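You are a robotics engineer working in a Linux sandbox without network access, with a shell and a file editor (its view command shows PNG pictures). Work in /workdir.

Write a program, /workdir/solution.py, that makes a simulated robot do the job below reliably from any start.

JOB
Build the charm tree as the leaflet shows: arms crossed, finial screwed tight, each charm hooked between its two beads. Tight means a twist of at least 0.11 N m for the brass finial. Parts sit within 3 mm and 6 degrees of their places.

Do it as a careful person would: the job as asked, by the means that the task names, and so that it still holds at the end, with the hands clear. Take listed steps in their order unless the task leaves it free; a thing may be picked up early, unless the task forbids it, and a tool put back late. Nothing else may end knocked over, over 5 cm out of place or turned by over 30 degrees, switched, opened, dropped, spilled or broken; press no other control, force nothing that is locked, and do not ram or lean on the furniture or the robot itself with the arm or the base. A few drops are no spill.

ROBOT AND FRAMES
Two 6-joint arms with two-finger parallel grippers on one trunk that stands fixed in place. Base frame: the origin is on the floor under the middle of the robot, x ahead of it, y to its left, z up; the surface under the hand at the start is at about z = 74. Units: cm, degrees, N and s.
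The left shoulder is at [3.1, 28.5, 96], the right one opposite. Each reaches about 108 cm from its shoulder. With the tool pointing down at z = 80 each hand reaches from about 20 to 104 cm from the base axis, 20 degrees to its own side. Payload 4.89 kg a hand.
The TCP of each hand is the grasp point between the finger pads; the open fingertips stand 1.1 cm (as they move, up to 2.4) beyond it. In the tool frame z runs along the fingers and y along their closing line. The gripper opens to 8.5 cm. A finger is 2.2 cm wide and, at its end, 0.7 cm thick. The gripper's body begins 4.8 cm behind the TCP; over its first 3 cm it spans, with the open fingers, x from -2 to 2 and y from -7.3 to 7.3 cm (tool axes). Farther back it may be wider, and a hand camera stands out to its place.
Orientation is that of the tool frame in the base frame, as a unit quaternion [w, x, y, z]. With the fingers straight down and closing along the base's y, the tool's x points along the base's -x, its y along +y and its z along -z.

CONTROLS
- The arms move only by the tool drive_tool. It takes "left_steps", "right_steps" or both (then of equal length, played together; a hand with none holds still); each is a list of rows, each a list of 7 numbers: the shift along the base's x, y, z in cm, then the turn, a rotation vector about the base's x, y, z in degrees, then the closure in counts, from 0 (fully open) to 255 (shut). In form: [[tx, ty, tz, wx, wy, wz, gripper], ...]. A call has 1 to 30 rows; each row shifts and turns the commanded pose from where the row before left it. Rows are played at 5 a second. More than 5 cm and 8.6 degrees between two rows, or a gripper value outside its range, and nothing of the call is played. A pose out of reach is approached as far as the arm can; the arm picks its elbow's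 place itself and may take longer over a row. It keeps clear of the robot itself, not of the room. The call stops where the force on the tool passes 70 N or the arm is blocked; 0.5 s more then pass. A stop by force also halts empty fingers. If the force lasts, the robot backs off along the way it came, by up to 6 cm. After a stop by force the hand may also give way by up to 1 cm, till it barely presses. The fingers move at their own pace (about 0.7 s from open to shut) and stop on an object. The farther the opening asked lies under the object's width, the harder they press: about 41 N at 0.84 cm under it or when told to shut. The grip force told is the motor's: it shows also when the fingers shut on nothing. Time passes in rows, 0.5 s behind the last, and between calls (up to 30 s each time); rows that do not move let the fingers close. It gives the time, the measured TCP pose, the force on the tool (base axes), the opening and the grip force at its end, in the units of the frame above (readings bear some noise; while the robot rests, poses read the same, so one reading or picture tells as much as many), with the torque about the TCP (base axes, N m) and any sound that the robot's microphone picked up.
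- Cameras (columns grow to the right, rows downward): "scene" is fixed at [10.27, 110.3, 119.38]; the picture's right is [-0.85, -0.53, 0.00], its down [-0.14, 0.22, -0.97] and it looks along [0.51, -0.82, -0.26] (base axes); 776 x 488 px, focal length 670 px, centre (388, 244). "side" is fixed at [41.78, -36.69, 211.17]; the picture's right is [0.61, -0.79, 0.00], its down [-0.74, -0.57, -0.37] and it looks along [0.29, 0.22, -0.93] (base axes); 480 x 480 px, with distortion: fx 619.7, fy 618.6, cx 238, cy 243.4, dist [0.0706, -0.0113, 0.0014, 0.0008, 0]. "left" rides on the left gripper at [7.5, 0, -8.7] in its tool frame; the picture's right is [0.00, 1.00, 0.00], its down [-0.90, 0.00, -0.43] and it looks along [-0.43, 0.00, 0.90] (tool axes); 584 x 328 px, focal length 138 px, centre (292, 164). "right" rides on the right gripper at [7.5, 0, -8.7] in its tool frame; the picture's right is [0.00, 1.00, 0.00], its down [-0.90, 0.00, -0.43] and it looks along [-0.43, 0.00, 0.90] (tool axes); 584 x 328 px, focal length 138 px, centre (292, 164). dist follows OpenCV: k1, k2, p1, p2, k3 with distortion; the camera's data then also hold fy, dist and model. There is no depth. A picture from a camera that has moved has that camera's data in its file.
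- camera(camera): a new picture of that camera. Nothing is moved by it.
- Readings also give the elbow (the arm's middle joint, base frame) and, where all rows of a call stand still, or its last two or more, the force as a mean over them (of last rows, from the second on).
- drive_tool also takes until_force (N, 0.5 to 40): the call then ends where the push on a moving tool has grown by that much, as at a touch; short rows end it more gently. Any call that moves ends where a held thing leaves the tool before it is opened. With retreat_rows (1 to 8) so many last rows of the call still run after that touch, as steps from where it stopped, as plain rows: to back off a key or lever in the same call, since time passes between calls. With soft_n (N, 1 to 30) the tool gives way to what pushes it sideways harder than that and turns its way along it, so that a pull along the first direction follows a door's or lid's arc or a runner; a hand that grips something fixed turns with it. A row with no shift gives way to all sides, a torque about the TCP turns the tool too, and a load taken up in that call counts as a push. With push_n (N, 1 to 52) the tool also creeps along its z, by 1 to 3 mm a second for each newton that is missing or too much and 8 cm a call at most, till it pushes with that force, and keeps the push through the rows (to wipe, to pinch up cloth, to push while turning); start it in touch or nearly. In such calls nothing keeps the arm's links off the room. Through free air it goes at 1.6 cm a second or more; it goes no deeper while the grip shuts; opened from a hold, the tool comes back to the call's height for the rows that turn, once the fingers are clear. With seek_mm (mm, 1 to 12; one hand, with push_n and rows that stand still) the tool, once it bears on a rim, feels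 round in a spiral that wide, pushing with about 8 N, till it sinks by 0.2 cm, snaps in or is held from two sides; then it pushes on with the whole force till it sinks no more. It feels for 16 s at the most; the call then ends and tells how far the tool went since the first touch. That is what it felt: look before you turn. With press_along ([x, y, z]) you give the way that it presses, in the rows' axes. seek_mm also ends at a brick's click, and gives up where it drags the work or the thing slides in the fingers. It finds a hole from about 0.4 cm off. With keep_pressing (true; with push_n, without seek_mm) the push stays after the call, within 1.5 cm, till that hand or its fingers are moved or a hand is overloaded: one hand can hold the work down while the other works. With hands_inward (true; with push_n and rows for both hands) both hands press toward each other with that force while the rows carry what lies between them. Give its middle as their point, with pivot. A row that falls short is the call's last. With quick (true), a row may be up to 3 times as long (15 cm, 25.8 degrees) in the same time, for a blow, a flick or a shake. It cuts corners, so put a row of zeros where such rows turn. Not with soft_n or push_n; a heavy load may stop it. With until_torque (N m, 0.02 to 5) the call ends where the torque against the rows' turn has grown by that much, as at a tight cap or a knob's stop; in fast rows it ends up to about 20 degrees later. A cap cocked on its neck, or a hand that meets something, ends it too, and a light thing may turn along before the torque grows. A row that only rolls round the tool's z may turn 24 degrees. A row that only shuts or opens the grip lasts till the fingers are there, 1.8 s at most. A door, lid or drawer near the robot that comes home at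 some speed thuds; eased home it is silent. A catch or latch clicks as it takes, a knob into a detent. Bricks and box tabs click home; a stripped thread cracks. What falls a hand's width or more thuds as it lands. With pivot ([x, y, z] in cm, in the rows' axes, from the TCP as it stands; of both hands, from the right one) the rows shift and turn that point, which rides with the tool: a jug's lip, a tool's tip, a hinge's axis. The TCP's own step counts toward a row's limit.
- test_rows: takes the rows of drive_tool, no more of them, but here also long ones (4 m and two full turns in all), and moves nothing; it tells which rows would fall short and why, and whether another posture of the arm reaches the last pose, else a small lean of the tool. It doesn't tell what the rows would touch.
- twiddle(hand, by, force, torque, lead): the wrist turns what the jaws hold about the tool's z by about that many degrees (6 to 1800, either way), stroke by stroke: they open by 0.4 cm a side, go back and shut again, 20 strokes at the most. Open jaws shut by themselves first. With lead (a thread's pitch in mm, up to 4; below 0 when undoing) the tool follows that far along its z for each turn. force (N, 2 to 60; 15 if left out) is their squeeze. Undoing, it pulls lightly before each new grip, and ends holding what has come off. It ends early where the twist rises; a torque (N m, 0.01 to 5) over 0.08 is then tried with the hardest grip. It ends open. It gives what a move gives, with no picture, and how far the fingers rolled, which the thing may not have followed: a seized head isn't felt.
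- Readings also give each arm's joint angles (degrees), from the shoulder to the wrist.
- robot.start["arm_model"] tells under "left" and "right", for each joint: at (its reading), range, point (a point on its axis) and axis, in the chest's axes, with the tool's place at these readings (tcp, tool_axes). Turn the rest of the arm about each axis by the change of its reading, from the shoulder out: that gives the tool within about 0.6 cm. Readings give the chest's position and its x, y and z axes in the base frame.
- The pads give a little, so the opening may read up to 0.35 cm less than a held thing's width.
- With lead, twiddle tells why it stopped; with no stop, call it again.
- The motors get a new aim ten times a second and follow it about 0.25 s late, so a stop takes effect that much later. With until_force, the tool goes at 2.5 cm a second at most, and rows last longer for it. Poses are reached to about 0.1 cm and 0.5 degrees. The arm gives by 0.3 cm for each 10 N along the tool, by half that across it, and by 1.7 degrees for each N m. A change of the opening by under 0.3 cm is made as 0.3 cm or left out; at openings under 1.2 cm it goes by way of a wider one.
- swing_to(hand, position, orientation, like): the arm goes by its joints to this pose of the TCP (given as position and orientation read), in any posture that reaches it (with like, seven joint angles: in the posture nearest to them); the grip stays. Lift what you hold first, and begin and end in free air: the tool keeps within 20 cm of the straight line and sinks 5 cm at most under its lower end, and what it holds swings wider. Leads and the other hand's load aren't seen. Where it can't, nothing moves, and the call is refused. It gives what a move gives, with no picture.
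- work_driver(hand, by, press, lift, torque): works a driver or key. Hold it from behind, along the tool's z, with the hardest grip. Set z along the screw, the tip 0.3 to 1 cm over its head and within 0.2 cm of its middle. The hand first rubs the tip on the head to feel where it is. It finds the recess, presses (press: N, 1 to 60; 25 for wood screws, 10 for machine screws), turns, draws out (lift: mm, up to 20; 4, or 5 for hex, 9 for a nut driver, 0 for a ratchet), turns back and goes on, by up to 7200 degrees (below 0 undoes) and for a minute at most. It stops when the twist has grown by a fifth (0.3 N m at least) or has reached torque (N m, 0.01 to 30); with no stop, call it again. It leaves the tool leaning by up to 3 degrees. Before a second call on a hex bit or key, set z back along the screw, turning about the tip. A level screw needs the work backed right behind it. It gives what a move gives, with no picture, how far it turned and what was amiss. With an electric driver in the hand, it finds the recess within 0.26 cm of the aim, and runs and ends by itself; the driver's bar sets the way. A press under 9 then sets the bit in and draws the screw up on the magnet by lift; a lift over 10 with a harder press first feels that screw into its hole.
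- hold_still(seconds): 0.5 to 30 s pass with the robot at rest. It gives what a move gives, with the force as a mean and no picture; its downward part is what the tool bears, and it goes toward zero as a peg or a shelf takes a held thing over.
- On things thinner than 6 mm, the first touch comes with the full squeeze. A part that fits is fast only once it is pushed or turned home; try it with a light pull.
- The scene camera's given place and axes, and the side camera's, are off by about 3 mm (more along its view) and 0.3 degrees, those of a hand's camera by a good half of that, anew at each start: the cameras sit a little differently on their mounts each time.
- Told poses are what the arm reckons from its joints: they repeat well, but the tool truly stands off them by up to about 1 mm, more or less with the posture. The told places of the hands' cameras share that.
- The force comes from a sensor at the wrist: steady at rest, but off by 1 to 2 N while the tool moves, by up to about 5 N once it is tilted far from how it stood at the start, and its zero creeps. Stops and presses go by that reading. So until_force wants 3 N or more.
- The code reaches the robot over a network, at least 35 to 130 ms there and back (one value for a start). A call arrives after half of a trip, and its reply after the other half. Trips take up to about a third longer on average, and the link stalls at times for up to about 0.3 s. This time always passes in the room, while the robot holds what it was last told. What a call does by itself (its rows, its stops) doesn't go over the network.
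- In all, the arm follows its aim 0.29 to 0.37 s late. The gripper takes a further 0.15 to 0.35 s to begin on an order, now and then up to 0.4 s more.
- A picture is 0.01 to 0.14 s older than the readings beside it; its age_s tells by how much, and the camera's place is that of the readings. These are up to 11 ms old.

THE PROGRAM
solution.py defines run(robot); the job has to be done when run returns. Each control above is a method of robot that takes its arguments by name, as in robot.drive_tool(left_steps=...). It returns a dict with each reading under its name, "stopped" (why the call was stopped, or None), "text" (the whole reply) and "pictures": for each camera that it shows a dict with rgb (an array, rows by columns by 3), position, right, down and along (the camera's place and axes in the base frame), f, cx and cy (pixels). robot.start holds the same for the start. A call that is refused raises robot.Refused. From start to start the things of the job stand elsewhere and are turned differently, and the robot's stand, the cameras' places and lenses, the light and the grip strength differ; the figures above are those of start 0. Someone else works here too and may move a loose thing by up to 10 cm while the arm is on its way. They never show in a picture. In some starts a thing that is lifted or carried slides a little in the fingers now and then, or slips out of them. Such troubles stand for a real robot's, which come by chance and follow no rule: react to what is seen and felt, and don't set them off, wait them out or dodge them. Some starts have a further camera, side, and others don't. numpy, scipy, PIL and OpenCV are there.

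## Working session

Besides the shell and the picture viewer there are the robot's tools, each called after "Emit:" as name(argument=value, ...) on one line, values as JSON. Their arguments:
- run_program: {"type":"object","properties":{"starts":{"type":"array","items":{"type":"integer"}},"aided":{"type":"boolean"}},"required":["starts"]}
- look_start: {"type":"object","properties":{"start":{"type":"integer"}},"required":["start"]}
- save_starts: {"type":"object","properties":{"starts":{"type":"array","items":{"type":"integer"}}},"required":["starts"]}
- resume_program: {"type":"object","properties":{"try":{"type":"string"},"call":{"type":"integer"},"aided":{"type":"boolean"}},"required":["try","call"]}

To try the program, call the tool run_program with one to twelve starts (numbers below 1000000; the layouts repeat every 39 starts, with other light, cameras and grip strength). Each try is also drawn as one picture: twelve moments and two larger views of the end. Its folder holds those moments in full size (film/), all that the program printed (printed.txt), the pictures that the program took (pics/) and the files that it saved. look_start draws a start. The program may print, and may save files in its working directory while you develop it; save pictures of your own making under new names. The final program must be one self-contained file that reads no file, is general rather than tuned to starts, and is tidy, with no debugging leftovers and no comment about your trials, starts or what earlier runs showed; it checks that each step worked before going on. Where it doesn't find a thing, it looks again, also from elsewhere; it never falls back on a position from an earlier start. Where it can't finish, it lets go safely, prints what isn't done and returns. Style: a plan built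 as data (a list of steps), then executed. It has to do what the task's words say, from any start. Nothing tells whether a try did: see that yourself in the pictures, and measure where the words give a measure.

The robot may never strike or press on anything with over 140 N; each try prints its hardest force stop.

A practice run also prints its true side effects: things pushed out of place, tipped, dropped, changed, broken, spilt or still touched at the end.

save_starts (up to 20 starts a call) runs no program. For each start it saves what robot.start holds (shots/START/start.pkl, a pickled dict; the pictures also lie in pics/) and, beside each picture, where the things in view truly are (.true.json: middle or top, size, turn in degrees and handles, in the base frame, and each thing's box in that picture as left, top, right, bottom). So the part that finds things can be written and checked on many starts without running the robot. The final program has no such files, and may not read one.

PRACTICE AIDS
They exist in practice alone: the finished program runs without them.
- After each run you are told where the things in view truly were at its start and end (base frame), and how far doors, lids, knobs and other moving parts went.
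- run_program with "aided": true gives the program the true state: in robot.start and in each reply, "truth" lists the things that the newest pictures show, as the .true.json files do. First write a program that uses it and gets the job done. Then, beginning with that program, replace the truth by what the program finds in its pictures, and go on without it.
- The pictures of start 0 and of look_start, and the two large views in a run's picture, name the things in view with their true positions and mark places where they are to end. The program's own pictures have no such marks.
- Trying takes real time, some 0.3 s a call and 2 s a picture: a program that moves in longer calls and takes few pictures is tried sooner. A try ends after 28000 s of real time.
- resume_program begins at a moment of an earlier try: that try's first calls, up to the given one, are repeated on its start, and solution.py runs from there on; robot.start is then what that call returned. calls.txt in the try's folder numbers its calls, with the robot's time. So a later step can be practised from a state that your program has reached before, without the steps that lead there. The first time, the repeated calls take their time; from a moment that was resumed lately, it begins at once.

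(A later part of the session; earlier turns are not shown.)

```bash
cd /workdir && cat src/h_job.py
```

```text
# ---------------------------------------------------------------------------------------------------
# Keeping track of the things on the table
# ---------------------------------------------------------------------------------------------------

BULKY = ('foot', 'mast block', 'charm block')


class Watch(Hands):
    """The hands as observers. handled is the part last reached for, whose pose a setback puts in doubt."""

    def __init__(self, robot):
        super().__init__(robot)
        self.handled = None

    def survey(self):
        """Look over the whole table, and then from close by at each part that is not plainly where it was."""
        views, former = self.look_around(LOOKOUTS), self.bench.things
        fresh = Bench((), *table_span(views))
        tree = [thing for thing in self.bench.tree() if thing is not self.handled]
        fresh.things = still_built(tree, views, fresh) if tree else []
        take_stock(views, fresh)
        if fresh.missing():
            views += self.look_around(FURTHER_LOOKOUTS)
            take_stock(views, fresh)
        sure, unsure = Bench((), fresh.edge, fresh.ends), []
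        for thing in fresh.things:
            same = [old for old in former if old.kind == thing.kind and norm(old.middle() - thing.middle()) < 0.7
                    and old is not self.handled and old not in sure.things]
            if same or thing.kind in BULKY or not former:
                sure.things.append(same[0] if same else thing)
            else:
                unsure.append(thing)
        unsure = [old for old in former if old not in sure.things and old.kind in sure.missing()] + unsure
        self.bench = Bench(sure.things + unsure, sure.edge, sure.ends)
        for thing in unsure:
            if thing.kind in sure.missing() and (thing.kind.endswith('block') or self.study(thing, sure.things)):
                sure.things.append(thing)
            else:
                self.bench.things.remove(thing)
        for kind in sure.missing():
            self.seek(kind, views)

    def seek(self, kind, views):
        """Look from close by at the few places where a missing part, maybe fallen, seems to show."""
        tried = []
        for _, thing in suspects(kind, MODELS[kind].rests, views, self.bench):
            if len(tried) < 4 and all(norm(thing.middle() - middle) > 2.0 for middle in tried):
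                tried.append(thing.middle())
                if self.study(thing, self.bench.things):
                    self.bench.things.append(thing)
                    return

    def study(self, thing, things):
        """Look at a part from several sides and set its pose right; gives whether it is there at all."""
        views, expected, middle = [], thing.pose, thing.middle()
        for hand, pose in self.bench.close_lookouts(thing):
            with suppress(Setback):
                self.go(hand, pose)
                self.open(hand)
                views.append(self.look(hand))
        if len(views) < 2 or find_any_way_up(thing, views, things) < 0.2 + LEAST_MATCH[thing.kind] / 2:
            return False
        if thing.seat is not None and norm((thing.middle() - middle) / (0.7, 0.7, 1.4)) < 1:
            thing.pose = expected
        else:
            thing.seat = None
            thing.settle(0.35)
        return True

    def locate(self, group, view, spread, **how):
        """Set right, from close by, the poses of things that should be about where they were seen."""
        before = [thing.pose for thing in group]
        fit(group, [view], self.bench.things, spread, **how)
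        if gap(group[0].pose, before[0]) > 1.2 or not agrees(group[0], [view], self.bench.things):
            for thing, pose in zip(group, before):
                thing.pose = pose
            raise Setback(f'the {group[0].kind} is not where it should be')

    def locate_loose(self, thing, view):
        turning = 2 if thing.kind == 'arm' or lean(thing.pose) > 45 else 0
        self.locate([thing], view, (0.4, 0.4, 0, 0, 0, turning), frame=shift(*thing.middle()))

    def locate_tree(self, part, view, focus):
        """See where the tree stands, most exactly one part of it near a point."""
        tree = [part] + [thing for thing in self.bench.tree() if thing is not part]
        self.locate(tree, view, AS_A_TREE, frame=shift(*focus), focus=focus)
        if part.kind == 'arm':
            self.locate([part], view, (0.2, 0.2, 0.05, 0, 0.7, 1.5), frame=part.pose @ shift(z=0.7), focus=focus,
                        reaches=(3, 1.5))

    def seen_in_hand(self, view, guess, slips=(0,)):
        """How well the held part shows, and its pose in the tool's frame, if it slid down by about one of slips.

        It keeps to the guess unless the view speaks clearly against it.
        """
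        thing, things = self.held.thing, self.bench.things
        upright = shift(*place(view.tool, (0, 0, 1.4))) @ turn(z=heading(view.tool @ turn(z=90)) - 90)
        spread = (0.05, 0.03, 0.4, 0.3, 0.3 if thing.kind in ('spacer', 'finial') else 1.5, 0.3)
        known, thing.pose = thing.pose, view.tool @ guess
        tried = [(1.2 * (match([thing], [view], things) or 0), guess)] if self.held.seen is not None else []
        for slip in slips:
            thing.pose = shift(z=-slip) @ view.tool @ guess
            fit([thing], [view], things, spread, upright, thing.pose[:3, 3], (4, 2, 1.5))
            tried.append(((0.9 if slip else 1) * (match([thing], [view], things) or 0), inv(view.tool) @ thing.pose))
        thing.pose = known
        return max(tried, key=lambda option: option[0])

    def has_grip(self):
        return abs(self.width(self.held.hand) - self.held.grip.width) < 0.4

    def feel_grip(self):
        if not self.has_grip():
            raise Setback(f'the {self.held.thing.kind} is not rightly in the fingers')

    def regrip(self, change):
        """Allow for a change, in the tool's frame, of the held part's pose."""
        hand, thing, grip, seen = self.held
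        self.held = Hold(hand, thing, grip._replace(pose=grip.pose @ inv(change)), seen)
        thing.pose = self.tool(hand) @ inv(self.held.grip.pose)

    def gauge_grip(self, view):
        """See whether the held part has slid in the fingers since it was last seen there, and allow for it."""
        self.feel_grip()
        _, thing, _, earlier = self.held
        agreement, seen = self.seen_in_hand(view, earlier, np.arange(0, thing.model.slack, 0.5))
        if agreement < LEAST_MATCH[thing.kind] / 2:
            raise Setback(f'the {thing.kind} has turned in the fingers')
        self.held = self.held._replace(seen=seen)
        self.regrip(seen @ inv(earlier))


# ---------------------------------------------------------------------------------------------------
# The job: taking a part, bringing it to its place, and checking it there
# ---------------------------------------------------------------------------------------------------

NUDGES = sorted(((0.16 * (i + k % 2 / 2), 0.14 * k) for i in range(-4, 4) for k in range(-2, 3)),
                key=lambda nudge: np.hypot(nudge[0], 1.5 * nudge[1]))[:27]
TIGHT, PITCH = 0.2, 1.0
TRIES = 6


class Job(Watch):
    """The actions that a plan's steps can name; each raises Setback where it does not work out.

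    results holds, for each step that is done, the part that it built in.
    """

    def __init__(self, robot, plan):
        super().__init__(robot)
        self.plan, self.site, self.results = plan, None, {}

    def frame(self, name):
        """The tree's frame, as given by the part that the step of this name built in."""
        part = self.results[name]
        return part.pose @ inv(part.seat)

    def tool_for(self, pose):
        """The tool's pose that gives the held part a pose."""
        return pose @ self.held.grip.pose

    def choose(self, things, goals, way, rescue=False):
        """The easiest transfer that also has a clear way through the air, or None."""
        for transfer in islice(self.bench.transfers(things, goals, way, rescue, self.held), 8):
            _, hand, thing, grip, goal = transfer
            start = self.tool(hand) if self.held else shift(z=LIFT) @ thing.pose @ grip.pose
            if self.way(hand, start, on_way(goal, way[0]) @ grip.pose, PARKED[other(hand)], Hold(hand, thing, grip, None)):
                return transfer
        return None

    def aim(self, goals, way):
        """The one of the goals that the held part is best brought to."""
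        transfer = self.choose([self.held.thing], goals, way)
        if transfer is None:
            raise Setback(f'the {self.held.thing.kind} cannot be brought to its place as it is held')
        return transfer.goal

    def take(self, transfer):
        """Grip a part and lift it clear, farther if it slides on the way up."""
        _, hand, thing, grip, _ = transfer
        self.handled = thing
        self.open(hand, grip.width + OPEN_TO_TAKE)
        self.go(hand, way_in(gripping(thing, grip))[0])
        self.locate_loose(thing, self.look(hand))
        above, _, pose = way_in(gripping(thing, grip))
        self.slide(hand, above @ shift(z=0.5))
        self.guarded(hand, pose)
        before = thing.pose
        self.locate_loose(thing, self.look(hand))
        if gap(thing.pose, before) > 0.5:
            raise Setback(f'the {thing.kind} has moved')
        self.shut(hand)
        x, _, z = place(inv(pose), self.tool(hand)[:3, 3])
        self.held = Hold(hand, thing, Grip(grip.pose @ shift(x, 0, z), grip.width), None)
        self.feel_grip()
        self.held = self.held._replace(seen=self.seen_in_hand(self.look(hand), inv(self.held.grip.pose))[1])
        height = thing.middle()[2] + LIFT
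        for _ in range(3):
            if thing.middle()[2] < height - 0.3:
                self.slide(hand, shift(z=height - thing.middle()[2]) @ self.tool(hand), 0.6)
                self.gauge_grip(self.look(hand))

    def let_go(self, pose):
        """Open a little, which leaves the part in a pose, and draw the hand back."""
        hand, thing, grip, _ = self.held
        self.open(hand, max(self.width(hand), grip.width) + OPEN_TO_LEAVE)
        thing.pose = pose
        self.guarded(hand, way_in(self.tool(hand))[0])

    def set_down(self, goals):
        """Bring the held part to one of some goals on the bare table, and see that it rests there."""
        hand, thing, *_ = self.held
        goal = self.aim(goals, SETTING)
        self.go(hand, self.tool_for(SETTING[0] @ goal))
        self.gauge_grip(self.look(hand))
        self.slide(hand, self.tool_for(SETTING[1] @ goal), 0.4, until_force=BUMP)
        self.slide(hand, self.tool_for(shift(z=-0.25) @ goal), 0.12, until_force=TOUCH)
        self.feel_grip()
        if thing.pose[2, 3] > goal[2, 3] + 0.7:
            self.slide(hand, shift(z=1.5) @ self.tool(hand), 0.5)
            raise Setback(f'there is something under the {thing.kind}')
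        self.let_go(thing.pose)
        thing.settle(np.inf)
        self.locate_loose(thing, self.look(hand))

    def move(self, thing, goals):
        """Move a part to one of some goals on the bare table; gives whether there is a way to."""
        transfer = self.choose([thing], goals, SETTING, rescue=True)
        if transfer:
            self.take(transfer)
            self.set_down(goals)
        return transfer is not None

    def fetch(self, kind, goals, way):
        """Take a part so that it can be brought to one of the goals, by way of open ground if need be.

        One that has fallen over comes first.
        """
        for _ in range(4):
            things = [thing for thing in self.bench.loose(kind) if lean(thing.pose) > 10] or self.bench.loose(kind)
            transfer = self.choose(things, goals, way)
            if transfer:
                return self.take(transfer)
            if not any(self.move(thing, self.bench.stopovers(thing, self.site, goals, way)) for thing in things):
                break
        raise Setback(f'no {kind} is seen that can be brought to its place')

    def touch_down(self, goal, way, nudge, height):
        """Lower the held part from a height beside a goal, slowly where it may touch; gives the height reached."""
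        hand, thing, *_ = self.held
        _, mouth, end = (offset[2, 3] for offset in way)
        aside = self.tool_for(goal)[:3, 1]
        x, y, _ = nudge @ np.array([np.cross(aside, (0, 0, 1)), aside])
        self.slide(hand, shift(z=max(goal[2, 3] + height - thing.pose[2, 3], 0)) @ self.tool(hand), 0.3, pause=0)
        self.slide(hand, self.tool_for(shift(x, y, height) @ goal), 0.4)
        poses = []
        while height > end - 0.35:
            height -= 0.35 if end + 0.9 < height < mouth - 0.5 else 0.12
            poses.append(self.tool_for(shift(x, y, height) @ goal))
        self.play(hand, poses, until_force=TOUCH)
        self.feel_grip()
        return thing.pose[2, 3] - goal[2, 3]

    def sink(self, goal, way):
        """Lower the held part along a way of heights; gives whether it got down.

        Where it stands on a rim, it is lifted and tried a little to one side. Where the way from the rim
        down is too short to be judged by eye, the rim's height is felt first.
        """
        hand = self.held.hand
        clear, mouth, end = (offset[2, 3] for offset in way)
        height = clear - 0.5
        if mouth - end < 1:
            error = self.touch_down(goal, way, (0, 0.55), height) - mouth
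            self.regrip(shift(*(-error * self.tool(hand)[2, :3])))
            height = mouth + 0.4
        for nudge in NUDGES:
            reached = self.touch_down(goal, way, nudge, height)
            if reached > end + 0.8 and abs(reached - mouth) > 0.35:
                with suppress(Setback):
                    self.gauge_grip(self.look(hand))
                reached = self.held.thing.pose[2, 3] - goal[2, 3]
            if reached < end + min(0.8, 0.6 * (mouth - end)):
                return True
            height = reached + 0.45
        self.slide(hand, shift(z=clear - reached) @ self.tool(hand), 0.5)
        return False

    def hook(self, goal, way):
        """Lead the held charm's hook over the rod and down onto it; gives whether it got there."""
        hand, thing, *_ = self.held
        corners = [self.tool_for(goal @ offset) for offset in way]
        for stretch, stride in ((corners[1:2], 0.4), (corners[2:], 0.18)):
            poses = [pose for a, b in zip([self.tool(hand)] + stretch, stretch) for pose in line(a, b, stride)]
            if self.play(hand, poses, until_force=TOUCH):
                break
        self.feel_grip()
        if gap(thing.pose, goal) < 0.65:
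            return True
        reached = np.argmin([gap(self.tool(hand), corner) for corner in corners[:-1]])
        for corner in corners[reached::-1]:
            self.slide(hand, corner, 0.3)
        return False

    def build_in(self, step, fitting):
        """Take a step's part, see it and the tree from close by, fit it on, and see that it stays."""
        self.fetch(step.kind, goals_for(step, self.frame(step.on)), step.way)
        hand, thing, *_ = self.held
        seat = inv(self.frame(step.on)) @ self.aim(goals_for(step, self.frame(step.on)), step.way)
        for _ in range(2):
            for up, aside in step.looks:
                goal = self.frame(step.on) @ seat
                self.go(hand, self.tool_for(shift(z=up) @ goal @ step.way[0]) @ shift(y=aside))
                view = self.look(hand)
                self.gauge_grip(view)
                self.locate_tree(self.results[step.on], view, (goal @ step.way[1])[:3, 3])
            goal = self.frame(step.on) @ seat
            self.slide(hand, self.tool_for(goal @ step.way[0]), 0.7)
            self.results[step.name], thing.seat = thing, seat
            if fitting(goal, step.way):
                break
            thing.seat = None
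        else:
            raise Setback(f'the {thing.kind} does not go on')
        self.let_go(goal)
        self.locate([thing], self.look(hand), (0.2, 0.2, 0.2, 0, 0, 0), reaches=(3, 1.5))
        thing.pose = goal

    def stand_foot(self, step):
        """Stand the foot, square to the fingers, where the tree can be reached from all sides."""
        if not self.bench.all('foot'):
            raise Setback('the foot is not seen')
        self.site = self.bench.choose_site(self.plan)
        if self.site is None:
            raise Setback('there is no room for the tree')
        for thing in self.bench.in_the_way(self.site):
            if not self.move(thing, self.bench.resting_places(thing, self.site)):
                raise Setback(f'the {thing.kind} is in the way')
        self.fetch('foot', goals_for(step, self.site), step.way)
        foot = self.held.thing
        self.set_down(goals_for(step, self.site))
        self.results[step.name], foot.seat = foot, turn(z=90 * round(heading(inv(self.site) @ foot.pose) / 90))

    def put_on(self, step):
        self.build_in(step, self.sink)

    def hang(self, step):
        self.build_in(step, self.hook)

    def screw_down(self, step):
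        """Take the finial from straight above and turn it until the wrist feels it tight, twice over."""
        finial = self.handled = self.results[step.on]

        def effort(option):
            hand, pose, width = option[0], finial.pose @ option[1].pose, option[1].width + OPEN_TO_TAKE
            cost = strain(hand, way_in(pose), width, self.bench.balls(), self.bench.edge)
            return cost + np.nan_to_num(abs(ARMS[hand].joints(pose)[0, 5])) / 90 + gap(self.tool(hand), pose) / 50

        hand, grip = min(product(HANDS, grips_to(0.35, 2.95, AROUND, [0])), key=effort)
        self.open(hand, grip.width + OPEN_TO_TAKE)
        self.go(hand, way_in(finial.pose @ grip.pose)[0])
        self.locate_tree(finial, self.look(hand), finial.pose[:3, 3])
        above, _, pose = way_in(shift(*finial.pose[:3, 3]) @ turn(z=heading(finial.pose)) @ grip.pose)
        self.slide(hand, above @ shift(z=0.5))
        self.guarded(hand, pose)
        stops = 0
        for _ in range(7):
            reply = self.robot.twiddle(hand=hand, by=60 if stops else 720, force=15, torque=TIGHT, lead=PITCH)
            stops = stops + 1 if 'torque asked for' in (self.note(reply) or '') else 0
            if stops == 2:
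                break
        self.guarded(hand, way_in(self.tool(hand))[0])
        if stops < 2:
            raise Setback('the finial does not come tight')
        finial.pose, finial.seat = self.frame(step.on) @ step.seat, step.seat
        self.locate_tree(finial, self.look(hand), finial.pose[:3, 3])
        self.results[step.name] = finial

    def inspect(self, step):
        """Look over the finished tree."""
        self.review()
        if self.undone() == [step]:
            self.results[step.name] = self.results[step.on]

    def review(self):
        """Survey the table; a step whose part is not seen in its place is no longer done."""
        self.survey()
        self.results = {name: part for name, part in self.results.items() if part in self.bench.tree()}
        if 'foot' in self.results:
            self.site = self.frame('foot')

    def undone(self):
        return [step for step in self.plan if self.results.get(step.name) not in self.bench.tree()]

    def unload(self):
        """Empty the hands and draw them back. What is held goes onto open ground, or else straight down."""
        if self.held:
            self.play(self.held.hand, [], pause=3)
        if self.held and self.held.thing.seat is None and self.has_grip():
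            with suppress(Setback):
                self.set_down(self.bench.resting_places(self.held.thing, self.site))
        if self.held:
            hand, thing, *_ = self.held
            if thing.seat is not None:
                step = next(step for step in self.plan if self.results.get(step.name) is thing)
                self.let_go(self.frame(step.on) @ thing.seat)
            elif self.width(hand) > 0.3:
                height = (thing.balls()[:, 2] - thing.balls()[:, 3]).min() - TABLE
                self.slide(hand, shift(z=-max(height, 0)) @ self.tool(hand), 0.4, until_force=TOUCH)
                self.let_go(thing.pose)
            else:
                self.bench.things.remove(thing)
                self.let_go(thing.pose)
        for hand in HANDS:
            if gap(self.tool(hand), PARKED[hand]) > 2:
                self.slide(hand, self.tool(hand) @ shift(z=-3), 0.5, until_force=BUMP)

    def carry_out(self):
        """Do the steps in their order, each anew after a setback, and end with both hands empty and clear."""
        mishaps, tries, upset = (Setback, self.robot.Refused), Counter(), True
        while upset or self.undone():
            name = 'looking round' if upset else self.undone()[0].name
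            tries[name] += 1
            if tries[name] > TRIES:
                break
            try:
                if upset:
                    self.unload()
                    self.review()
                    tries[name], upset = 0, False
                else:
                    self.handled = None
                    self.undone()[0].action(self, self.undone()[0])
            except mishaps as mishap:
                print(f'{name}: {mishap}')
                upset = True
        with suppress(*mishaps):
            self.unload()
        for hand in HANDS:
            with suppress(*mishaps):
                self.park(hand)
```

```bash
cd /workdir && cat src/a_head.py src/b_parts.py src/c_arm.py
```

```text
"""Build the charm tree: foot, mast, crossed arms with the spacer between them, finial and eight charms.

The parts are found by fitting solid models to the pictures of the two hand cameras. Grips and paths
are chosen against a model of the arms and of everything seen on the table. PLAN, at the end of the
file, lists the steps; each is checked before the next begins. Units are cm, degrees, N and N m.
"""
import heapq
from collections import Counter, namedtuple
from contextlib import suppress
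from dataclasses import dataclass
from itertools import islice, product

import cv2
import numpy as np
from numpy.linalg import inv, norm
from scipy.sparse.csgraph import dijkstra
from scipy.spatial.distance import cdist
from scipy.spatial.transform import Rotation

TABLE = 74.0
HANDS = ('left', 'right')


def other(hand):
    return HANDS[hand == 'left']


class Setback(Exception):
    """A step did not go as meant, and has to be begun anew."""


# ---------------------------------------------------------------------------------------------------
# Poses, as 4 x 4 matrices
# ---------------------------------------------------------------------------------------------------

def shift(x=0.0, y=0.0, z=0.0):
    pose = np.eye(4)
    pose[:3, 3] = x, y, z
    return pose


def turn(x=0.0, y=0.0, z=0.0):
    """The turn by a rotation vector."""
    pose = np.eye(4)
    pose[:3, :3] = cv2.Rodrigues(np.radians([x, y, z]))[0]
    return pose


def place(pose, points):
    """Points given in the frame of a pose, in the frame that the pose is given in."""
    return np.asarray(points) @ pose[:3, :3].T + pose[:3, 3]


def heading(pose):
    return np.degrees(np.arctan2(pose[1, 0], pose[0, 0]))


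def angle(a, b):
    return np.degrees(np.arccos(np.clip(np.dot(a, b) / (norm(a) * norm(b)), -1, 1)))


def lean(pose):
    return angle(pose[:3, 2], (0, 0, 1))


def gap(a, b):
    return norm(a[:3, 3] - b[:3, 3])


def step_between(a, b):
    """The shift and the rotation vector, in base axes, that take pose a to pose b."""
    rotation = Rotation.from_matrix(b[:3, :3] @ a[:3, :3].T)
    return np.r_[b[:3, 3] - a[:3, 3], rotation.as_rotvec(degrees=True)]


def stepped(pose, step):
    """The pose after a shift and a turn about its own origin."""
    moved = turn(*step[3:]) @ pose
    moved[:3, 3] = pose[:3, 3] + step[:3]
    return moved


def line(a, b, stride, swing=7.0):
    """Poses on the straight way from a to b, without a, at most a stride and a swing apart."""
    step = step_between(a, b)
    count = int(np.ceil(max(norm(step[:3]) / stride, norm(step[3:]) / swing, 1e-6)))
    return [stepped(a, step * (k + 1) / count) for k in range(count)]


DOWN = turn(y=180)


# ---------------------------------------------------------------------------------------------------
# The parts. Each has its z upward when it stands; its origin is at the middle of its underside,
# a charm's at the middle of its hook's loop, which opens toward x.
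# ---------------------------------------------------------------------------------------------------

Solid = namedtuple('Solid', 'colour points flat')
Rest = namedtuple('Rest', 'pose yaws')
Grip = namedtuple('Grip', 'pose width cost askew', defaults=(0, 0))

FINGERTIP = 2.35
GAPS = (5.6, 11.2)
SQUARE, AROUND = range(0, 360, 90), range(0, 360, 15)
FROM_THE_SIDE = ((90, 0.75), (75, 0.5), (60, 0.3), (45, 0.1))     # tilts and insets that suit a part lying flat


@dataclass
class Model:
    solids: list            # its looks, as convex solids; flat ones are drawn under all others
    balls: np.ndarray       # the room that it takes
    marks: list             # (colour, point) pairs by which it is first spotted
    rests: list             # the ways it may be found on the table, the usual one first
    turns: tuple = (0,)     # the turns about its z that leave it the same
    grips: list = ()        # the grips with which it can be built in
    rescues: list = ()      # further grips, only for setting it right after a fall
    stands: list = ()       # the poses over the table in which it may be let go, the best first
    flip: np.ndarray = None  # the turn end over end that leaves it the same, if there is one
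    slack: float = 1.0      # how far it can slide in the fingers and still be held

    @property
    def middle(self):
        return np.mean([point for _, point in self.marks], axis=0)


def box(colour, x, y, z, flat=False):
    """A box of half sizes, or of ranges, along each axis."""
    ranges = [(-size, size) if np.isscalar(size) else size for size in (x, y, z)]
    return Solid(colour, np.array(list(product(*ranges)), float), flat)


def lathe(colour, profile, pose=np.eye(4), flat=False, sides=16):
    """A convex solid turned about z from (radius, height) pairs."""
    around = np.arange(sides) * 2 * np.pi / sides
    rings = [np.c_[r * np.cos(around), r * np.sin(around), np.full(sides, z)] for r, z in profile]
    return Solid(colour, place(pose, np.vstack(rings)), flat)


def band(colour, path, thickness, width):
    """A strip bent along a path of (x, z) points, as a list of solids."""
    solids = []
    for a, b in zip(np.array(path[:-1]), np.array(path[1:])):
        side = np.array([a[1] - b[1], b[0] - a[0]]) * thickness / 2 / norm(b - a)
        corners = [(x, y * width / 2, z) for x, z in (a + side, a - side, b + side, b - side) for y in (-1, 1)]
        solids.append(Solid(colour, np.array(corners), False))
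    return solids


def chain(start, end, radius, spacing=None):
    """Balls (x, y, z, radius) in a row, which stand for a shape when room is checked."""
    count = int(np.ceil(norm(np.subtract(end, start)) / (spacing or 1.2 * radius))) + 1
    return np.c_[np.linspace(start, end, count), np.full(count, radius)]


def ring(reach, height, radius, count):
    around = (np.arange(count) + 0.5) * 2 * np.pi / count
    return np.c_[reach * np.cos(around), reach * np.sin(around), np.full(count, height), np.full(count, radius)]


def slab(x, y, height):
    r = height / 2
    return np.vstack([chain((u, r - y, r), (u, y - r, r), r, 2.2) for u in np.linspace(r - x, x - r, int(x) - 1)])


def grips_at(height, width, yaws, tilts, inset, ideal=0, cost=0):
    """Grips on a part's axis, tilted about the closing line; a tilt over 0 brings the camera low.

    The middle of the fingertips lies inset beyond the point of the axis at the given height.
    """
    return [Grip(shift(z=height) @ turn(z=yaw) @ turn(y=-tilt) @ DOWN @ shift(z=inset - FINGERTIP), width,
                 cost + abs(abs(tilt) - ideal) / 30) for yaw, tilt in product(yaws, tilts)]


def grips_to(low, width, yaws, tilts, inset=0.85, **liking):
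    """Grips in which the pads reach down to the height low."""
    slopes = np.radians(np.abs(tilts))
    heights = low + inset * np.cos(slopes) + 1.1 * np.sin(slopes)
    return [grip for height, tilt in zip(heights, tilts) for grip in grips_at(height, width, yaws, [tilt], inset, **liking)]


def both_ways(*tilts):
    return [side * tilt for tilt in tilts for side in (1, -1)]


def lying(height, middle, yaws, tipped=90):
    """The rest of a part on its side, with the given point of its axis over the origin."""
    return Rest(shift(z=height) @ turn(y=tipped) @ shift(z=-middle), yaws)


def foot_model():
    solids = [lathe('dark', [(7.2, 0), (7.2, 1.0), (6.2, 1.6)], flat=True, sides=40),
              lathe('gold', [(5.95, 1.61)], flat=True, sides=40),
              lathe('dark', [(5.65, 1.62)], flat=True, sides=40),
              box('dark', 2, 2, (1.6, 3.6), flat=True)]
    balls = np.vstack([ring(6.4, 0.8, 0.85, 32), ring(4.2, 0.7, 0.95, 12), ring(1.4, 2.5, 1.15, 4)])
    marks = [('dark', (x, y, 1.0)) for x, y, _, _ in np.vstack([ring(6.5, 0, 0, 12), ring(3.5, 0, 0, 6)])]
    return Model(solids, balls, marks, [Rest(np.eye(4), (0,))], SQUARE,
                 grips_to(2.0, 4.0, SQUARE, [0] + both_ways(20, 35)), stands=[np.eye(4)])


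def mast_model():
    shaft, post = np.linspace(1.9, 14.4, 5), np.linspace(14.4, 21.05, 6)
    solids = [box('wood', 0.7, 0.7, (0, 1.8), flat=True), lathe('gold', [(0.3, 21.05), (0.3, 22.3)], sides=8)]
    solids += [box('red', 1, 1, ends) for ends in zip(shaft, shaft[1:])]
    solids += [box('wood', 0.5, 0.5, ends) for ends in zip(post, post[1:])]
    balls = np.vstack([chain((0, 0, 1.0), (0, 0, 13.3), 1.1), chain((0, 0, 14.8), (0, 0, 21.7), 0.6)])
    marks = [('red', (0, 0, z)) for z in np.linspace(2.5, 14, 8)] + [('wood', (0, 0, z)) for z in (16, 18, 20)]
    grips = [grip for low in (7.5, 9.5) for grip in grips_to(low, 2.0, SQUARE, (50, 60, 70, 80), 1.9, ideal=45)]
    grips += [grip._replace(askew=askew, cost=grip.cost + abs(askew) / 12) for askew in [0] + both_ways(10, 17)
              for grip in grips_to(9.0, 2.0, SQUARE, (55, 62, 70), ideal=60, cost=2)]
    grips += [grip for tilt, inset in FROM_THE_SIDE for grip in grips_at(9.5, 2.0, SQUARE, both_ways(tilt), inset, 75, 4)]
    rescues = [grip for height, (tilt, inset) in product((3.5, 6.5, 9.5, 12.5), FROM_THE_SIDE)
               for grip in grips_at(height, 2.0, SQUARE, both_ways(tilt, 180 - tilt), inset, 90, 5)]
    flat = lying(1.0, 10, range(0, 360, 6))
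    return Model(solids, balls, marks, [Rest(shift(z=0.7), (0,)), flat], SQUARE, grips, rescues,
                 [shift(z=height) @ flat.pose @ turn(z=yaw) for height in (0, 1.5) for yaw in SQUARE], slack=5.0)


def arm_model():
    solids = [box('dark', 1.3, 1.3, (0, 1.4))]
    beads = [middle + side for middle in GAPS for side in (-0.9, 0.9)]
    for way in (-90, 90):
        axis = shift(z=0.7) @ turn(y=way)
        solids += [lathe('gold', [(0.45, b - 0.45), (0.65, b - 0.15), (0.65, b + 0.15), (0.45, b + 0.45)], axis)
                   for b in beads]
        solids += [lathe('dark', [(0.4, start), (0.4, end - 0.45)], axis)
                   for start, end in zip([1.3] + [b + 0.45 for b in beads], beads)]
    balls = np.vstack([chain((-12, 0, 0.7), (12, 0, 0.7), 0.62, 0.9), ring(0.9, 0.7, 0.7, 4)])
    marks = [('gold', (side * b, 0, 0.7)) for b in beads for side in (-1, 1)]
    marks += [('dark', (side * x, y, 0.7)) for side in (-1, 1)
              for x, y in ((0.8, 0.8), (0.8, -0.8), (2.2, 0), (3.4, 0), (8.4, 0))]
    return Model(solids, balls, marks, [Rest(np.eye(4), range(0, 180, 3))], (0, 180),
                 grips_to(0.2, 2.6, (0, 180), [0] + both_ways(20, 35)),
                 grips_to(0.6, 2.6, (0, 180), [0] + both_ways(20, 35), cost=3), [np.eye(4)], shift(z=1.4) @ DOWN)


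def spacer_model():
    solids = [lathe('red', [(1.0, 0), (1.2, 0.25), (1.2, 3.75), (1.0, 4.0)])]
    marks = [('red', (0, 0, z)) for z in (0.4, 1.4, 2.6, 3.4)]
    grips = grips_to(1.0, 2.4, AROUND, [0, -50, -60, -70] + both_ways(20, 35), 1.1)
    grips += [grip for tilt, inset in FROM_THE_SIDE for grip in grips_at(2.4, 2.4, (0, 180), both_ways(tilt), inset + 0.2, 60, 3)]
    rescues = [Grip(shift(z=2) @ turn(x=90) @ grip.pose, 4.0, 6) for grip in grips_at(0, 4.0, (0, 180), range(-180, 180, 15), 0.3)]
    return Model(solids, chain((0, 0, 1.1), (0, 0, 2.9), 1.2), marks,
                 [Rest(np.eye(4), (0,)), lying(1.2, 2, range(0, 180, 15))], AROUND, grips, rescues,
                 [np.eye(4)], shift(z=4) @ DOWN, 2.5)


def finial_model():
    solids = [lathe('gold', [(1.1, 0), (1.42, 0.3), (1.48, 0.6), (1.49, 1.55), (1.2, 2.1), (0.52, 2.7)], sides=24),
              lathe('gold', [(0.52, 2.7), (0.05, 3.4)], sides=8)]
    balls = np.array([(0, 0, 1.2, 1.45), (0, 0, 2.8, 0.5)])
    marks = [('gold', (x, y, z)) for x, y, z, _ in ring(0.8, 0.8, 0, 4)] + [('gold', (0, 0, 2.3))]
    grips = grips_to(0.25, 2.95, AROUND, [0, -50, -60, -70] + both_ways(20, 35))
    grips += grips_at(1.1, 2.95, (0, 180), both_ways(70, 80, 90, 100), 0.7, 80, 3)
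    rescues = grips_at(1.1, 2.95, (0, 180), both_ways(115, 130, 145, 160, 175), 0.7, 130, 5)
    return Model(solids, balls, marks, [Rest(np.eye(4), (0,)), lying(1.1, 1.7, range(0, 360, 30), 128)], AROUND,
                 grips, rescues, [np.eye(4)] + [shift(z=0.55) @ turn(y=tilt) for tilt in both_ways(30)])


def charm_model(colour, pouch):
    loop = [(-0.87 * np.cos(a), 0.87 * np.sin(a)) for a in np.linspace(0, np.pi, 6)]
    solids = band('gold', [(0, -3.5), (0, -2.6), (-0.87, -1.15)] + loop + [(0.87, -0.3)], 0.2, 0.7)
    solids += [lathe('red', [(0.62, -10.0), (0.42, -7.5)], flat=True, sides=8)]
    if pouch:
        solids += [lathe(colour, [(0.8, -7.6), (1.6, -7.1), (2.0, -6.1), (1.75, -5.1), (0.7, -3.9)]),
                   lathe(colour, [(0.7, -3.9), (1.05, -3.2)])]
    else:
        up = np.linspace(-1.35, 1.35, 8)
        solids += [lathe(colour, zip(1.9 * np.cos(up), 1.9 * np.sin(up) - 5.5))]
    belly, girth = (-5.9, 4.0) if pouch else (-5.5, 3.8)
    balls = np.vstack([[(0, 0, 0, 0.95), (-0.4, 0, -1.7, 0.6), (0, 0, -3.2, 0.9), (0, 0, belly, girth / 2)],
                       chain((0, 0, -9.4), (0, 0, -8.2), 0.6)])
    marks = [(colour, (x, y, z)) for x, y, z, _ in ring(1.1, -5.7, 0, 6)] + [(colour, (0, 0, -4.6))]
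    rests = [Rest(shift(z=height), (0,)) for height in (10.4, 10.0, 13.0)] + [lying(1.9, belly, (0, 90))]
    return Model(solids, balls, marks, rests, (0,), grips_to(-0.9, 1.9, (90, 270), [0] + both_ways(10, 20, 30)),
                 stands=[shift(z=10.0)])


def block_model(x, y, height):
    marks = [('wood', (u, v, height)) for u, v in product((0.6 - x, 0, x - 0.6), np.linspace(0.6 - y, y - 0.6, 5))]
    return Model([box('wood', x, y, (0, height), flat=True)], slab(x, y, height), marks,
                 [Rest(np.eye(4), range(0, 90 if x == y else 180, 4))])


CHARMS = {'yellow': True, 'red': False, 'green': True, 'blue': False}
MODELS = {'foot': foot_model(), 'mast': mast_model(), 'arm': arm_model(), 'spacer': spacer_model(),
          'finial': finial_model(), 'mast block': block_model(3.5, 3.5, 2.6), 'charm block': block_model(6.5, 13, 3.0),
          **{colour + ' charm': charm_model(colour, pouch) for colour, pouch in CHARMS.items()}}
STOCK = {'foot': 1, 'mast': 1, **{colour + ' charm': 2 for colour in ('green', 'blue', 'red', 'yellow')},
         'arm': 2, 'charm block': 1, 'mast block': 1, 'spacer': 1, 'finial': 1}


class Thing:
    """A part or block that has been seen; seat is its pose on the tree once it is built in."""

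    def __init__(self, kind, pose, seat=None):
        self.kind, self.model, self.pose, self.seat = kind, MODELS[kind], pose, seat

    def balls(self, pose=None):
        balls = self.model.balls
        return np.c_[place(self.pose if pose is None else pose, balls[:, :3]), balls[:, 3]]

    def middle(self):
        return place(self.pose, self.model.middle)

    def rescues(self):
        """Grips for setting it right after a fall; a charm is then taken by its round body, from any side."""
        if not self.kind.endswith('charm'):
            return self.model.rescues
        *belly, radius = max(self.balls(), key=lambda ball: ball[3])
        level = inv(self.pose) @ shift(*belly) @ turn(z=heading(self.pose @ turn(y=90)))
        grips = grips_at(0, 2 * radius, AROUND, [0] + both_ways(15, 30, 45, 60, 72), 0.9, 30, 2)
        grips = [grip._replace(pose=level @ grip.pose) for grip in grips]
        return [grip._replace(cost=grip.cost + 2 * abs(grip.pose[2, 1])) for grip in grips if abs(grip.pose[2, 1]) < 0.55]

    def unlikeness(self, a, b):
        """How far its shape in one pose stands off its shape in another."""
        return cdist(self.balls(a), self.balls(b)).min(1).max()

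    def settle(self, within):
        """Of the poses in which it looks the same, take the one nearest to a rest; that very rest if it is near."""
        turns = range(360) if self.model.turns is AROUND else self.model.turns
        ends = [np.eye(4)] + [self.model.flip] * (self.model.flip is not None)
        options = []
        for end, yaw, rest in product(ends, turns, self.model.rests):
            pose = self.pose @ end @ turn(z=yaw)
            ground = pose @ inv(rest.pose)
            level = shift(*ground[:2, 3], TABLE) @ turn(z=heading(ground)) @ rest.pose
            options.append((lean(ground) + abs(ground[2, 3] - TABLE), pose, level))
        _, pose, level = min(options, key=lambda option: option[0])
        self.pose = level if self.unlikeness(pose, level) < within else pose


# ---------------------------------------------------------------------------------------------------
# The robot's arms: joints, room, and paths
# ---------------------------------------------------------------------------------------------------

SHOULDER = np.array([6.0, 42.0, 96.0])
UPPER_ARM, FOREARM, SIDESTEP, WRIST, TOOL = 42.5, 39.2, 13.4, 10.0, 24.2
JOINT_LOW = np.array([-100, -80, 12, -55, 18, -168])
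JOINT_HIGH = np.array([100, 105, 150, 262, 162, 168])
JOINT_TRAVEL = np.array([1.3, 1.2, 0.8, 0.5, 0.45, 0.2])
WIDE_BERTH, NARROW_BERTH = 2.5, 0.8
WIDE_OPEN, CAMERA = 8.52, (7.5, 0, -8.7)


def fingertip(width):
    """How far the fingertips stand beyond the TCP at an opening."""
    return np.sqrt(5.715 ** 2 - (width / 2 - 0.51) ** 2) - 3.26


def gripper_boxes(width):
    """The gripper's half toward the tool's y: rows of x, y and z ranges and the room each box needs."""
    tip, face = fingertip(width), width / 2
    return np.array([(-1.1, 1.1, face, face + 0.75, tip - 2.0, tip, 0.0),
                     (-1.35, 1.35, face, face + 1.3, tip - 3.6, tip - 2.0, 0.0),
                     (-2.0, 2.0, face, face + 3.2, -4.85, tip - 3.6, 0.2),
                     (-2.0, 2.0, -1.0, min(face + 4.3, 7.3), -6.3, -4.85, 0.0),
                     (-2.0, 2.0, -1.0, 7.3, -10.0, -6.3, 0.3),
                     (-5.3, -3.0, -1.0, 2.0, -11.8, -8.0, 0.1),
                     (6.2, 9.9, -1.0, 1.5, -11.8, -8.0, 0.5),
                     (3.0, 7.0, -1.0, 0.7, -14.0, -10.0, 0.5)])


class Arm:
    """One arm. Its six joints are reckoned as the left arm's; the right arm is its mirror image."""

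    def __init__(self, hand):
        self.mirror = np.diag([1.0, 1.0 if hand == 'left' else -1.0, 1.0, 1.0])

    def joints(self, poses, slack=0):
        """The joint angles for each tool pose; a row of NaN where it is out of reach."""
        poses = self.mirror @ np.reshape(poses, (-1, 4, 4)) @ self.mirror
        x, z = poses[:, :3, 0], poses[:, :3, 2]
        centre = poses[:, :3, 3] - TOOL * z - SHOULDER
        with np.errstate(invalid='ignore', divide='ignore'):
            swing = np.arctan2(centre[:, 1], centre[:, 0]) + np.arcsin(SIDESTEP / norm(centre[:, :2], axis=1))
            ahead, aside = self.plane(swing)
            bend = np.arccos(-(z * aside).sum(1))
            link = np.cross(z, aside) / np.sin(bend)[:, None]
            pitch = np.arctan2((link * ahead).sum(1), link[:, 2])
            out, up = (centre * ahead).sum(1) - WRIST * np.sin(pitch), centre[:, 2] - WRIST * np.cos(pitch)
            elbow = np.arccos((out ** 2 + up ** 2 - UPPER_ARM ** 2 - FOREARM ** 2) / (2 * UPPER_ARM * FOREARM))
            lift = np.arctan2(out, up) - np.arctan2(FOREARM * np.sin(elbow), UPPER_ARM + FOREARM * np.cos(elbow))
            roll = np.arctan2((x * np.cross(z, link)).sum(1), -(x * link).sum(1))
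            angles = np.degrees(np.c_[-swing, lift, elbow, lift + elbow - pitch + np.pi / 2, bend, roll])
            angles[:, 3] = (angles[:, 3] + 80) % 360 - 80
            angles[~((angles >= JOINT_LOW - slack) & (angles <= JOINT_HIGH + slack)).all(1)] = np.nan
        return angles

    @staticmethod
    def plane(swing):
        zero = np.zeros_like(swing)
        return np.c_[np.cos(swing), np.sin(swing), zero], np.c_[-np.sin(swing), np.cos(swing), zero]

    def shape(self, angles):
        """For each row of joint angles, the tool pose and balls that cover the links, shoulder first."""
        swing, lift, elbow, wrist, bend, roll = np.radians(np.reshape(angles, (-1, 6))).T
        ahead, aside = self.plane(-swing)

        def way(pitch):
            return ahead * np.sin(pitch)[:, None] + np.outer(np.cos(pitch), (0, 0, 1))

        pitch = lift + elbow - wrist + np.pi / 2
        link = way(pitch)
        z = way(pitch + np.pi / 2) * np.sin(bend)[:, None] - aside * np.cos(bend)[:, None]
        x = np.cross(z, link) * np.sin(roll)[:, None] - link * np.cos(roll)[:, None]
        knee = SHOULDER + UPPER_ARM * way(lift)
        first = knee + FOREARM * way(lift + elbow)
        second = first - SIDESTEP * aside
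        centre = second + WRIST * link
        poses = np.tile(np.eye(4), (len(z), 1, 1))
        poses[:, :3] = np.stack([x, np.cross(z, x), z, centre + TOOL * z], axis=2)
        links = [(SHOULDER - SIDESTEP * aside, knee - SIDESTEP * aside, 6.5, 6), (knee, first, 5.5, 8),
                 (first + 2 * aside, second, 5.0, 4), (second - 2 * link, centre + 2 * link, 5.0, 4),
                 (centre - 2 * z, centre + (TOOL - 12.5) * z, 4.2, 5)]
        balls = np.stack([np.c_[a + (b - a) * share, np.full(len(z), radius)]
                          for a, b, radius, count in links for share in np.linspace(0, 1, count)], axis=1)
        return self.mirror @ poses @ self.mirror, balls @ self.mirror

    def balls(self, pose):
        """The whole arm with its gripper, as something for the other arm to keep clear of."""
        tool = np.array([(0, 0, -2, 7.0), (0, 0, -8, 8.5), (8, 0, -10, 4.5)])
        links = np.nan_to_num(self.shape(self.joints(pose, 12))[1][0])
        return np.vstack([links + (0, 0, 0, 2.0), np.c_[place(pose, tool[:, :3]), tool[:, 3]]])

    def room(self, angles, width, obstacles, edge, load=None):
        """The spare room at each row of joint angles; under 0, something would be touched.

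        The table begins at x = edge. A load is given as balls in the tool's frame.
        """
        poses, links = self.shape(angles)
        boxes = gripper_boxes(width)
        low, high, need = boxes[:, 0:6:2], boxes[:, 1:6:2], boxes[:, 6]
        corners = np.array([list(product(b[0:2], (-b[3], b[3]), b[4:6])) for b in boxes])
        heights = np.einsum('nk,bck->nbc', poses[:, 2, :3], corners).min(2) + poses[:, 2, 3:] - TABLE
        spare = np.minimum((heights[:, 2:] - 1.0).min(1), 12 * heights[:, :2].min(1))
        beside = np.maximum(edge - links[..., 0], 0)
        spare = np.minimum(spare, (np.hypot(beside, np.maximum(links[..., 2] - TABLE, 0)) - links[..., 3]).min(1) - 1.5)
        for k, (pose, link) in enumerate(zip(poses, links)):
            local = (np.vstack([obstacles, link[:14]])[:, :3] - pose[:3, 3]) @ pose[:3, :3]
            radii = np.r_[obstacles[:, 3], link[:14, 3] + 1.5]
            near = norm(local - (0, 0, -6), axis=1) < radii + 15
            if near.any():
                points = local[near, None]
                points[..., 1] = abs(points[..., 1])
                outside = norm(np.maximum(np.maximum(low - points, points - high), 0), axis=2)
                spare[k] = min(spare[k], (outside - radii[near, None] - need).min())
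            spare[k] = min(spare[k], apart(link[6:], obstacles) - 1.0)
            if load is not None:
                carried = np.c_[place(pose, load[:, :3]), load[:, 3]]
                spare[k] = min(spare[k], apart(carried, obstacles), 1.0 + (carried[:, 2] - carried[:, 3]).min() - TABLE)
        return spare

    def waypoints(self, start, goal, ends, scattered):
        """Postures to go by: over and behind both ends, on a grid between them, and some scattered near them."""
        poses = [shift(z=up) @ pose @ shift(z=-back) for pose in (start, goal)
                 for up, back in product((0, 3, 6, 10, 14, 19, 25), (0, 5)) if up or back]
        way = goal[:2, 3] - start[:2, 3]
        low, high = sorted((start[1, 3], goal[1, 3]))
        for x, y, z in product(range(50, 100, 8), np.arange(low - 16, high + 17, 8), range(90, 120, 8)):
            share = np.clip(((x, y) - start[:2, 3]) @ way / (way @ way + 1), 0, 1)
            poses.append(self.shape(ends[0] + share * (ends[1] - ends[0]))[0][0])
            poses[-1][:3, 3] = x, y, z
        steps = np.random.default_rng(0).normal(0, 1, (scattered, 6)) * (7, 7, 6, 10, 10, 15) + (0, 0, 2, 0, 0, 0)
        poses += [stepped(pose, step) for pose in (start, goal) for step in steps]
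        angles = self.joints(poses)
        return angles[~np.isnan(angles[:, 0])]

    def route(self, start, goal, width, obstacles, edge, load=None, scattered=0):
        """A short, clear way from start to goal, as legs of tool poses; None if there is none.

        It keeps a wide berth where it can, and a load over the table. Legs are checked only once
        the shortest way leads through them.
        """
        ends = self.joints([start, goal], 12)
        if np.isnan(ends).any():
            return None
        at_ends = self.room(ends, width, obstacles, edge, load)

        def penalties(angles):
            places = self.shape(angles)[0][:, :3, 3]
            far = cdist(places, [start[:3, 3], goal[:3, 3]])
            wanted = np.minimum((at_ends - 0.25 + 0.15 * far).min(1), WIDE_BERTH)
            needed = np.minimum((at_ends - 0.25 + 0.03 * far).min(1), NARROW_BERTH)
            spare = self.room(angles, width, obstacles, edge, load)
            overhang = np.maximum(edge + 6 - places[:, 0], 0) * (load is not None)
            return np.where(spare < needed, np.inf, 4 * np.maximum(wanted - spare, 0) + overhang)

        def leg(a, b):
            return np.linspace(stops[a], stops[b], int(lengths[a, b] / 1.2) + 2)

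        stops = self.waypoints(start, goal, ends, scattered)
        stops = np.vstack([ends, stops[np.isfinite(penalties(stops))]])
        lengths = cdist(stops * JOINT_TRAVEL, stops * JOINT_TRAVEL)
        costs, checked, best, best_cost = lengths + 5, set(), None, np.inf
        for effort in range(1500):
            (_, least, *_), before = dijkstra(costs, indices=0, return_predecessors=True)
            if least + effort / 8 >= best_cost:
                break
            path = [1]
            while path[0]:
                path.insert(0, before[path[0]])
            pairs = list(zip(path, path[1:]))
            for pair in set(pairs) - checked:
                costs[pair] += penalties(leg(*pair)).sum()
            checked.update(pairs)
            if sum(costs[pair] for pair in pairs) < best_cost:
                best, best_cost = pairs, sum(costs[pair] for pair in pairs)
        if best:
            return [self.shape(leg(*pair))[0] for pair in best]
        return None if scattered else self.route(start, goal, width, obstacles, edge, load, 200)


def apart(a, b):
    """The least distance between two sets of balls."""
    return (cdist(a[:, :3], b[:, :3]) - a[:, 3:] - b[:, 3]).min()


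ARMS = {hand: Arm(hand) for hand in HANDS}
```

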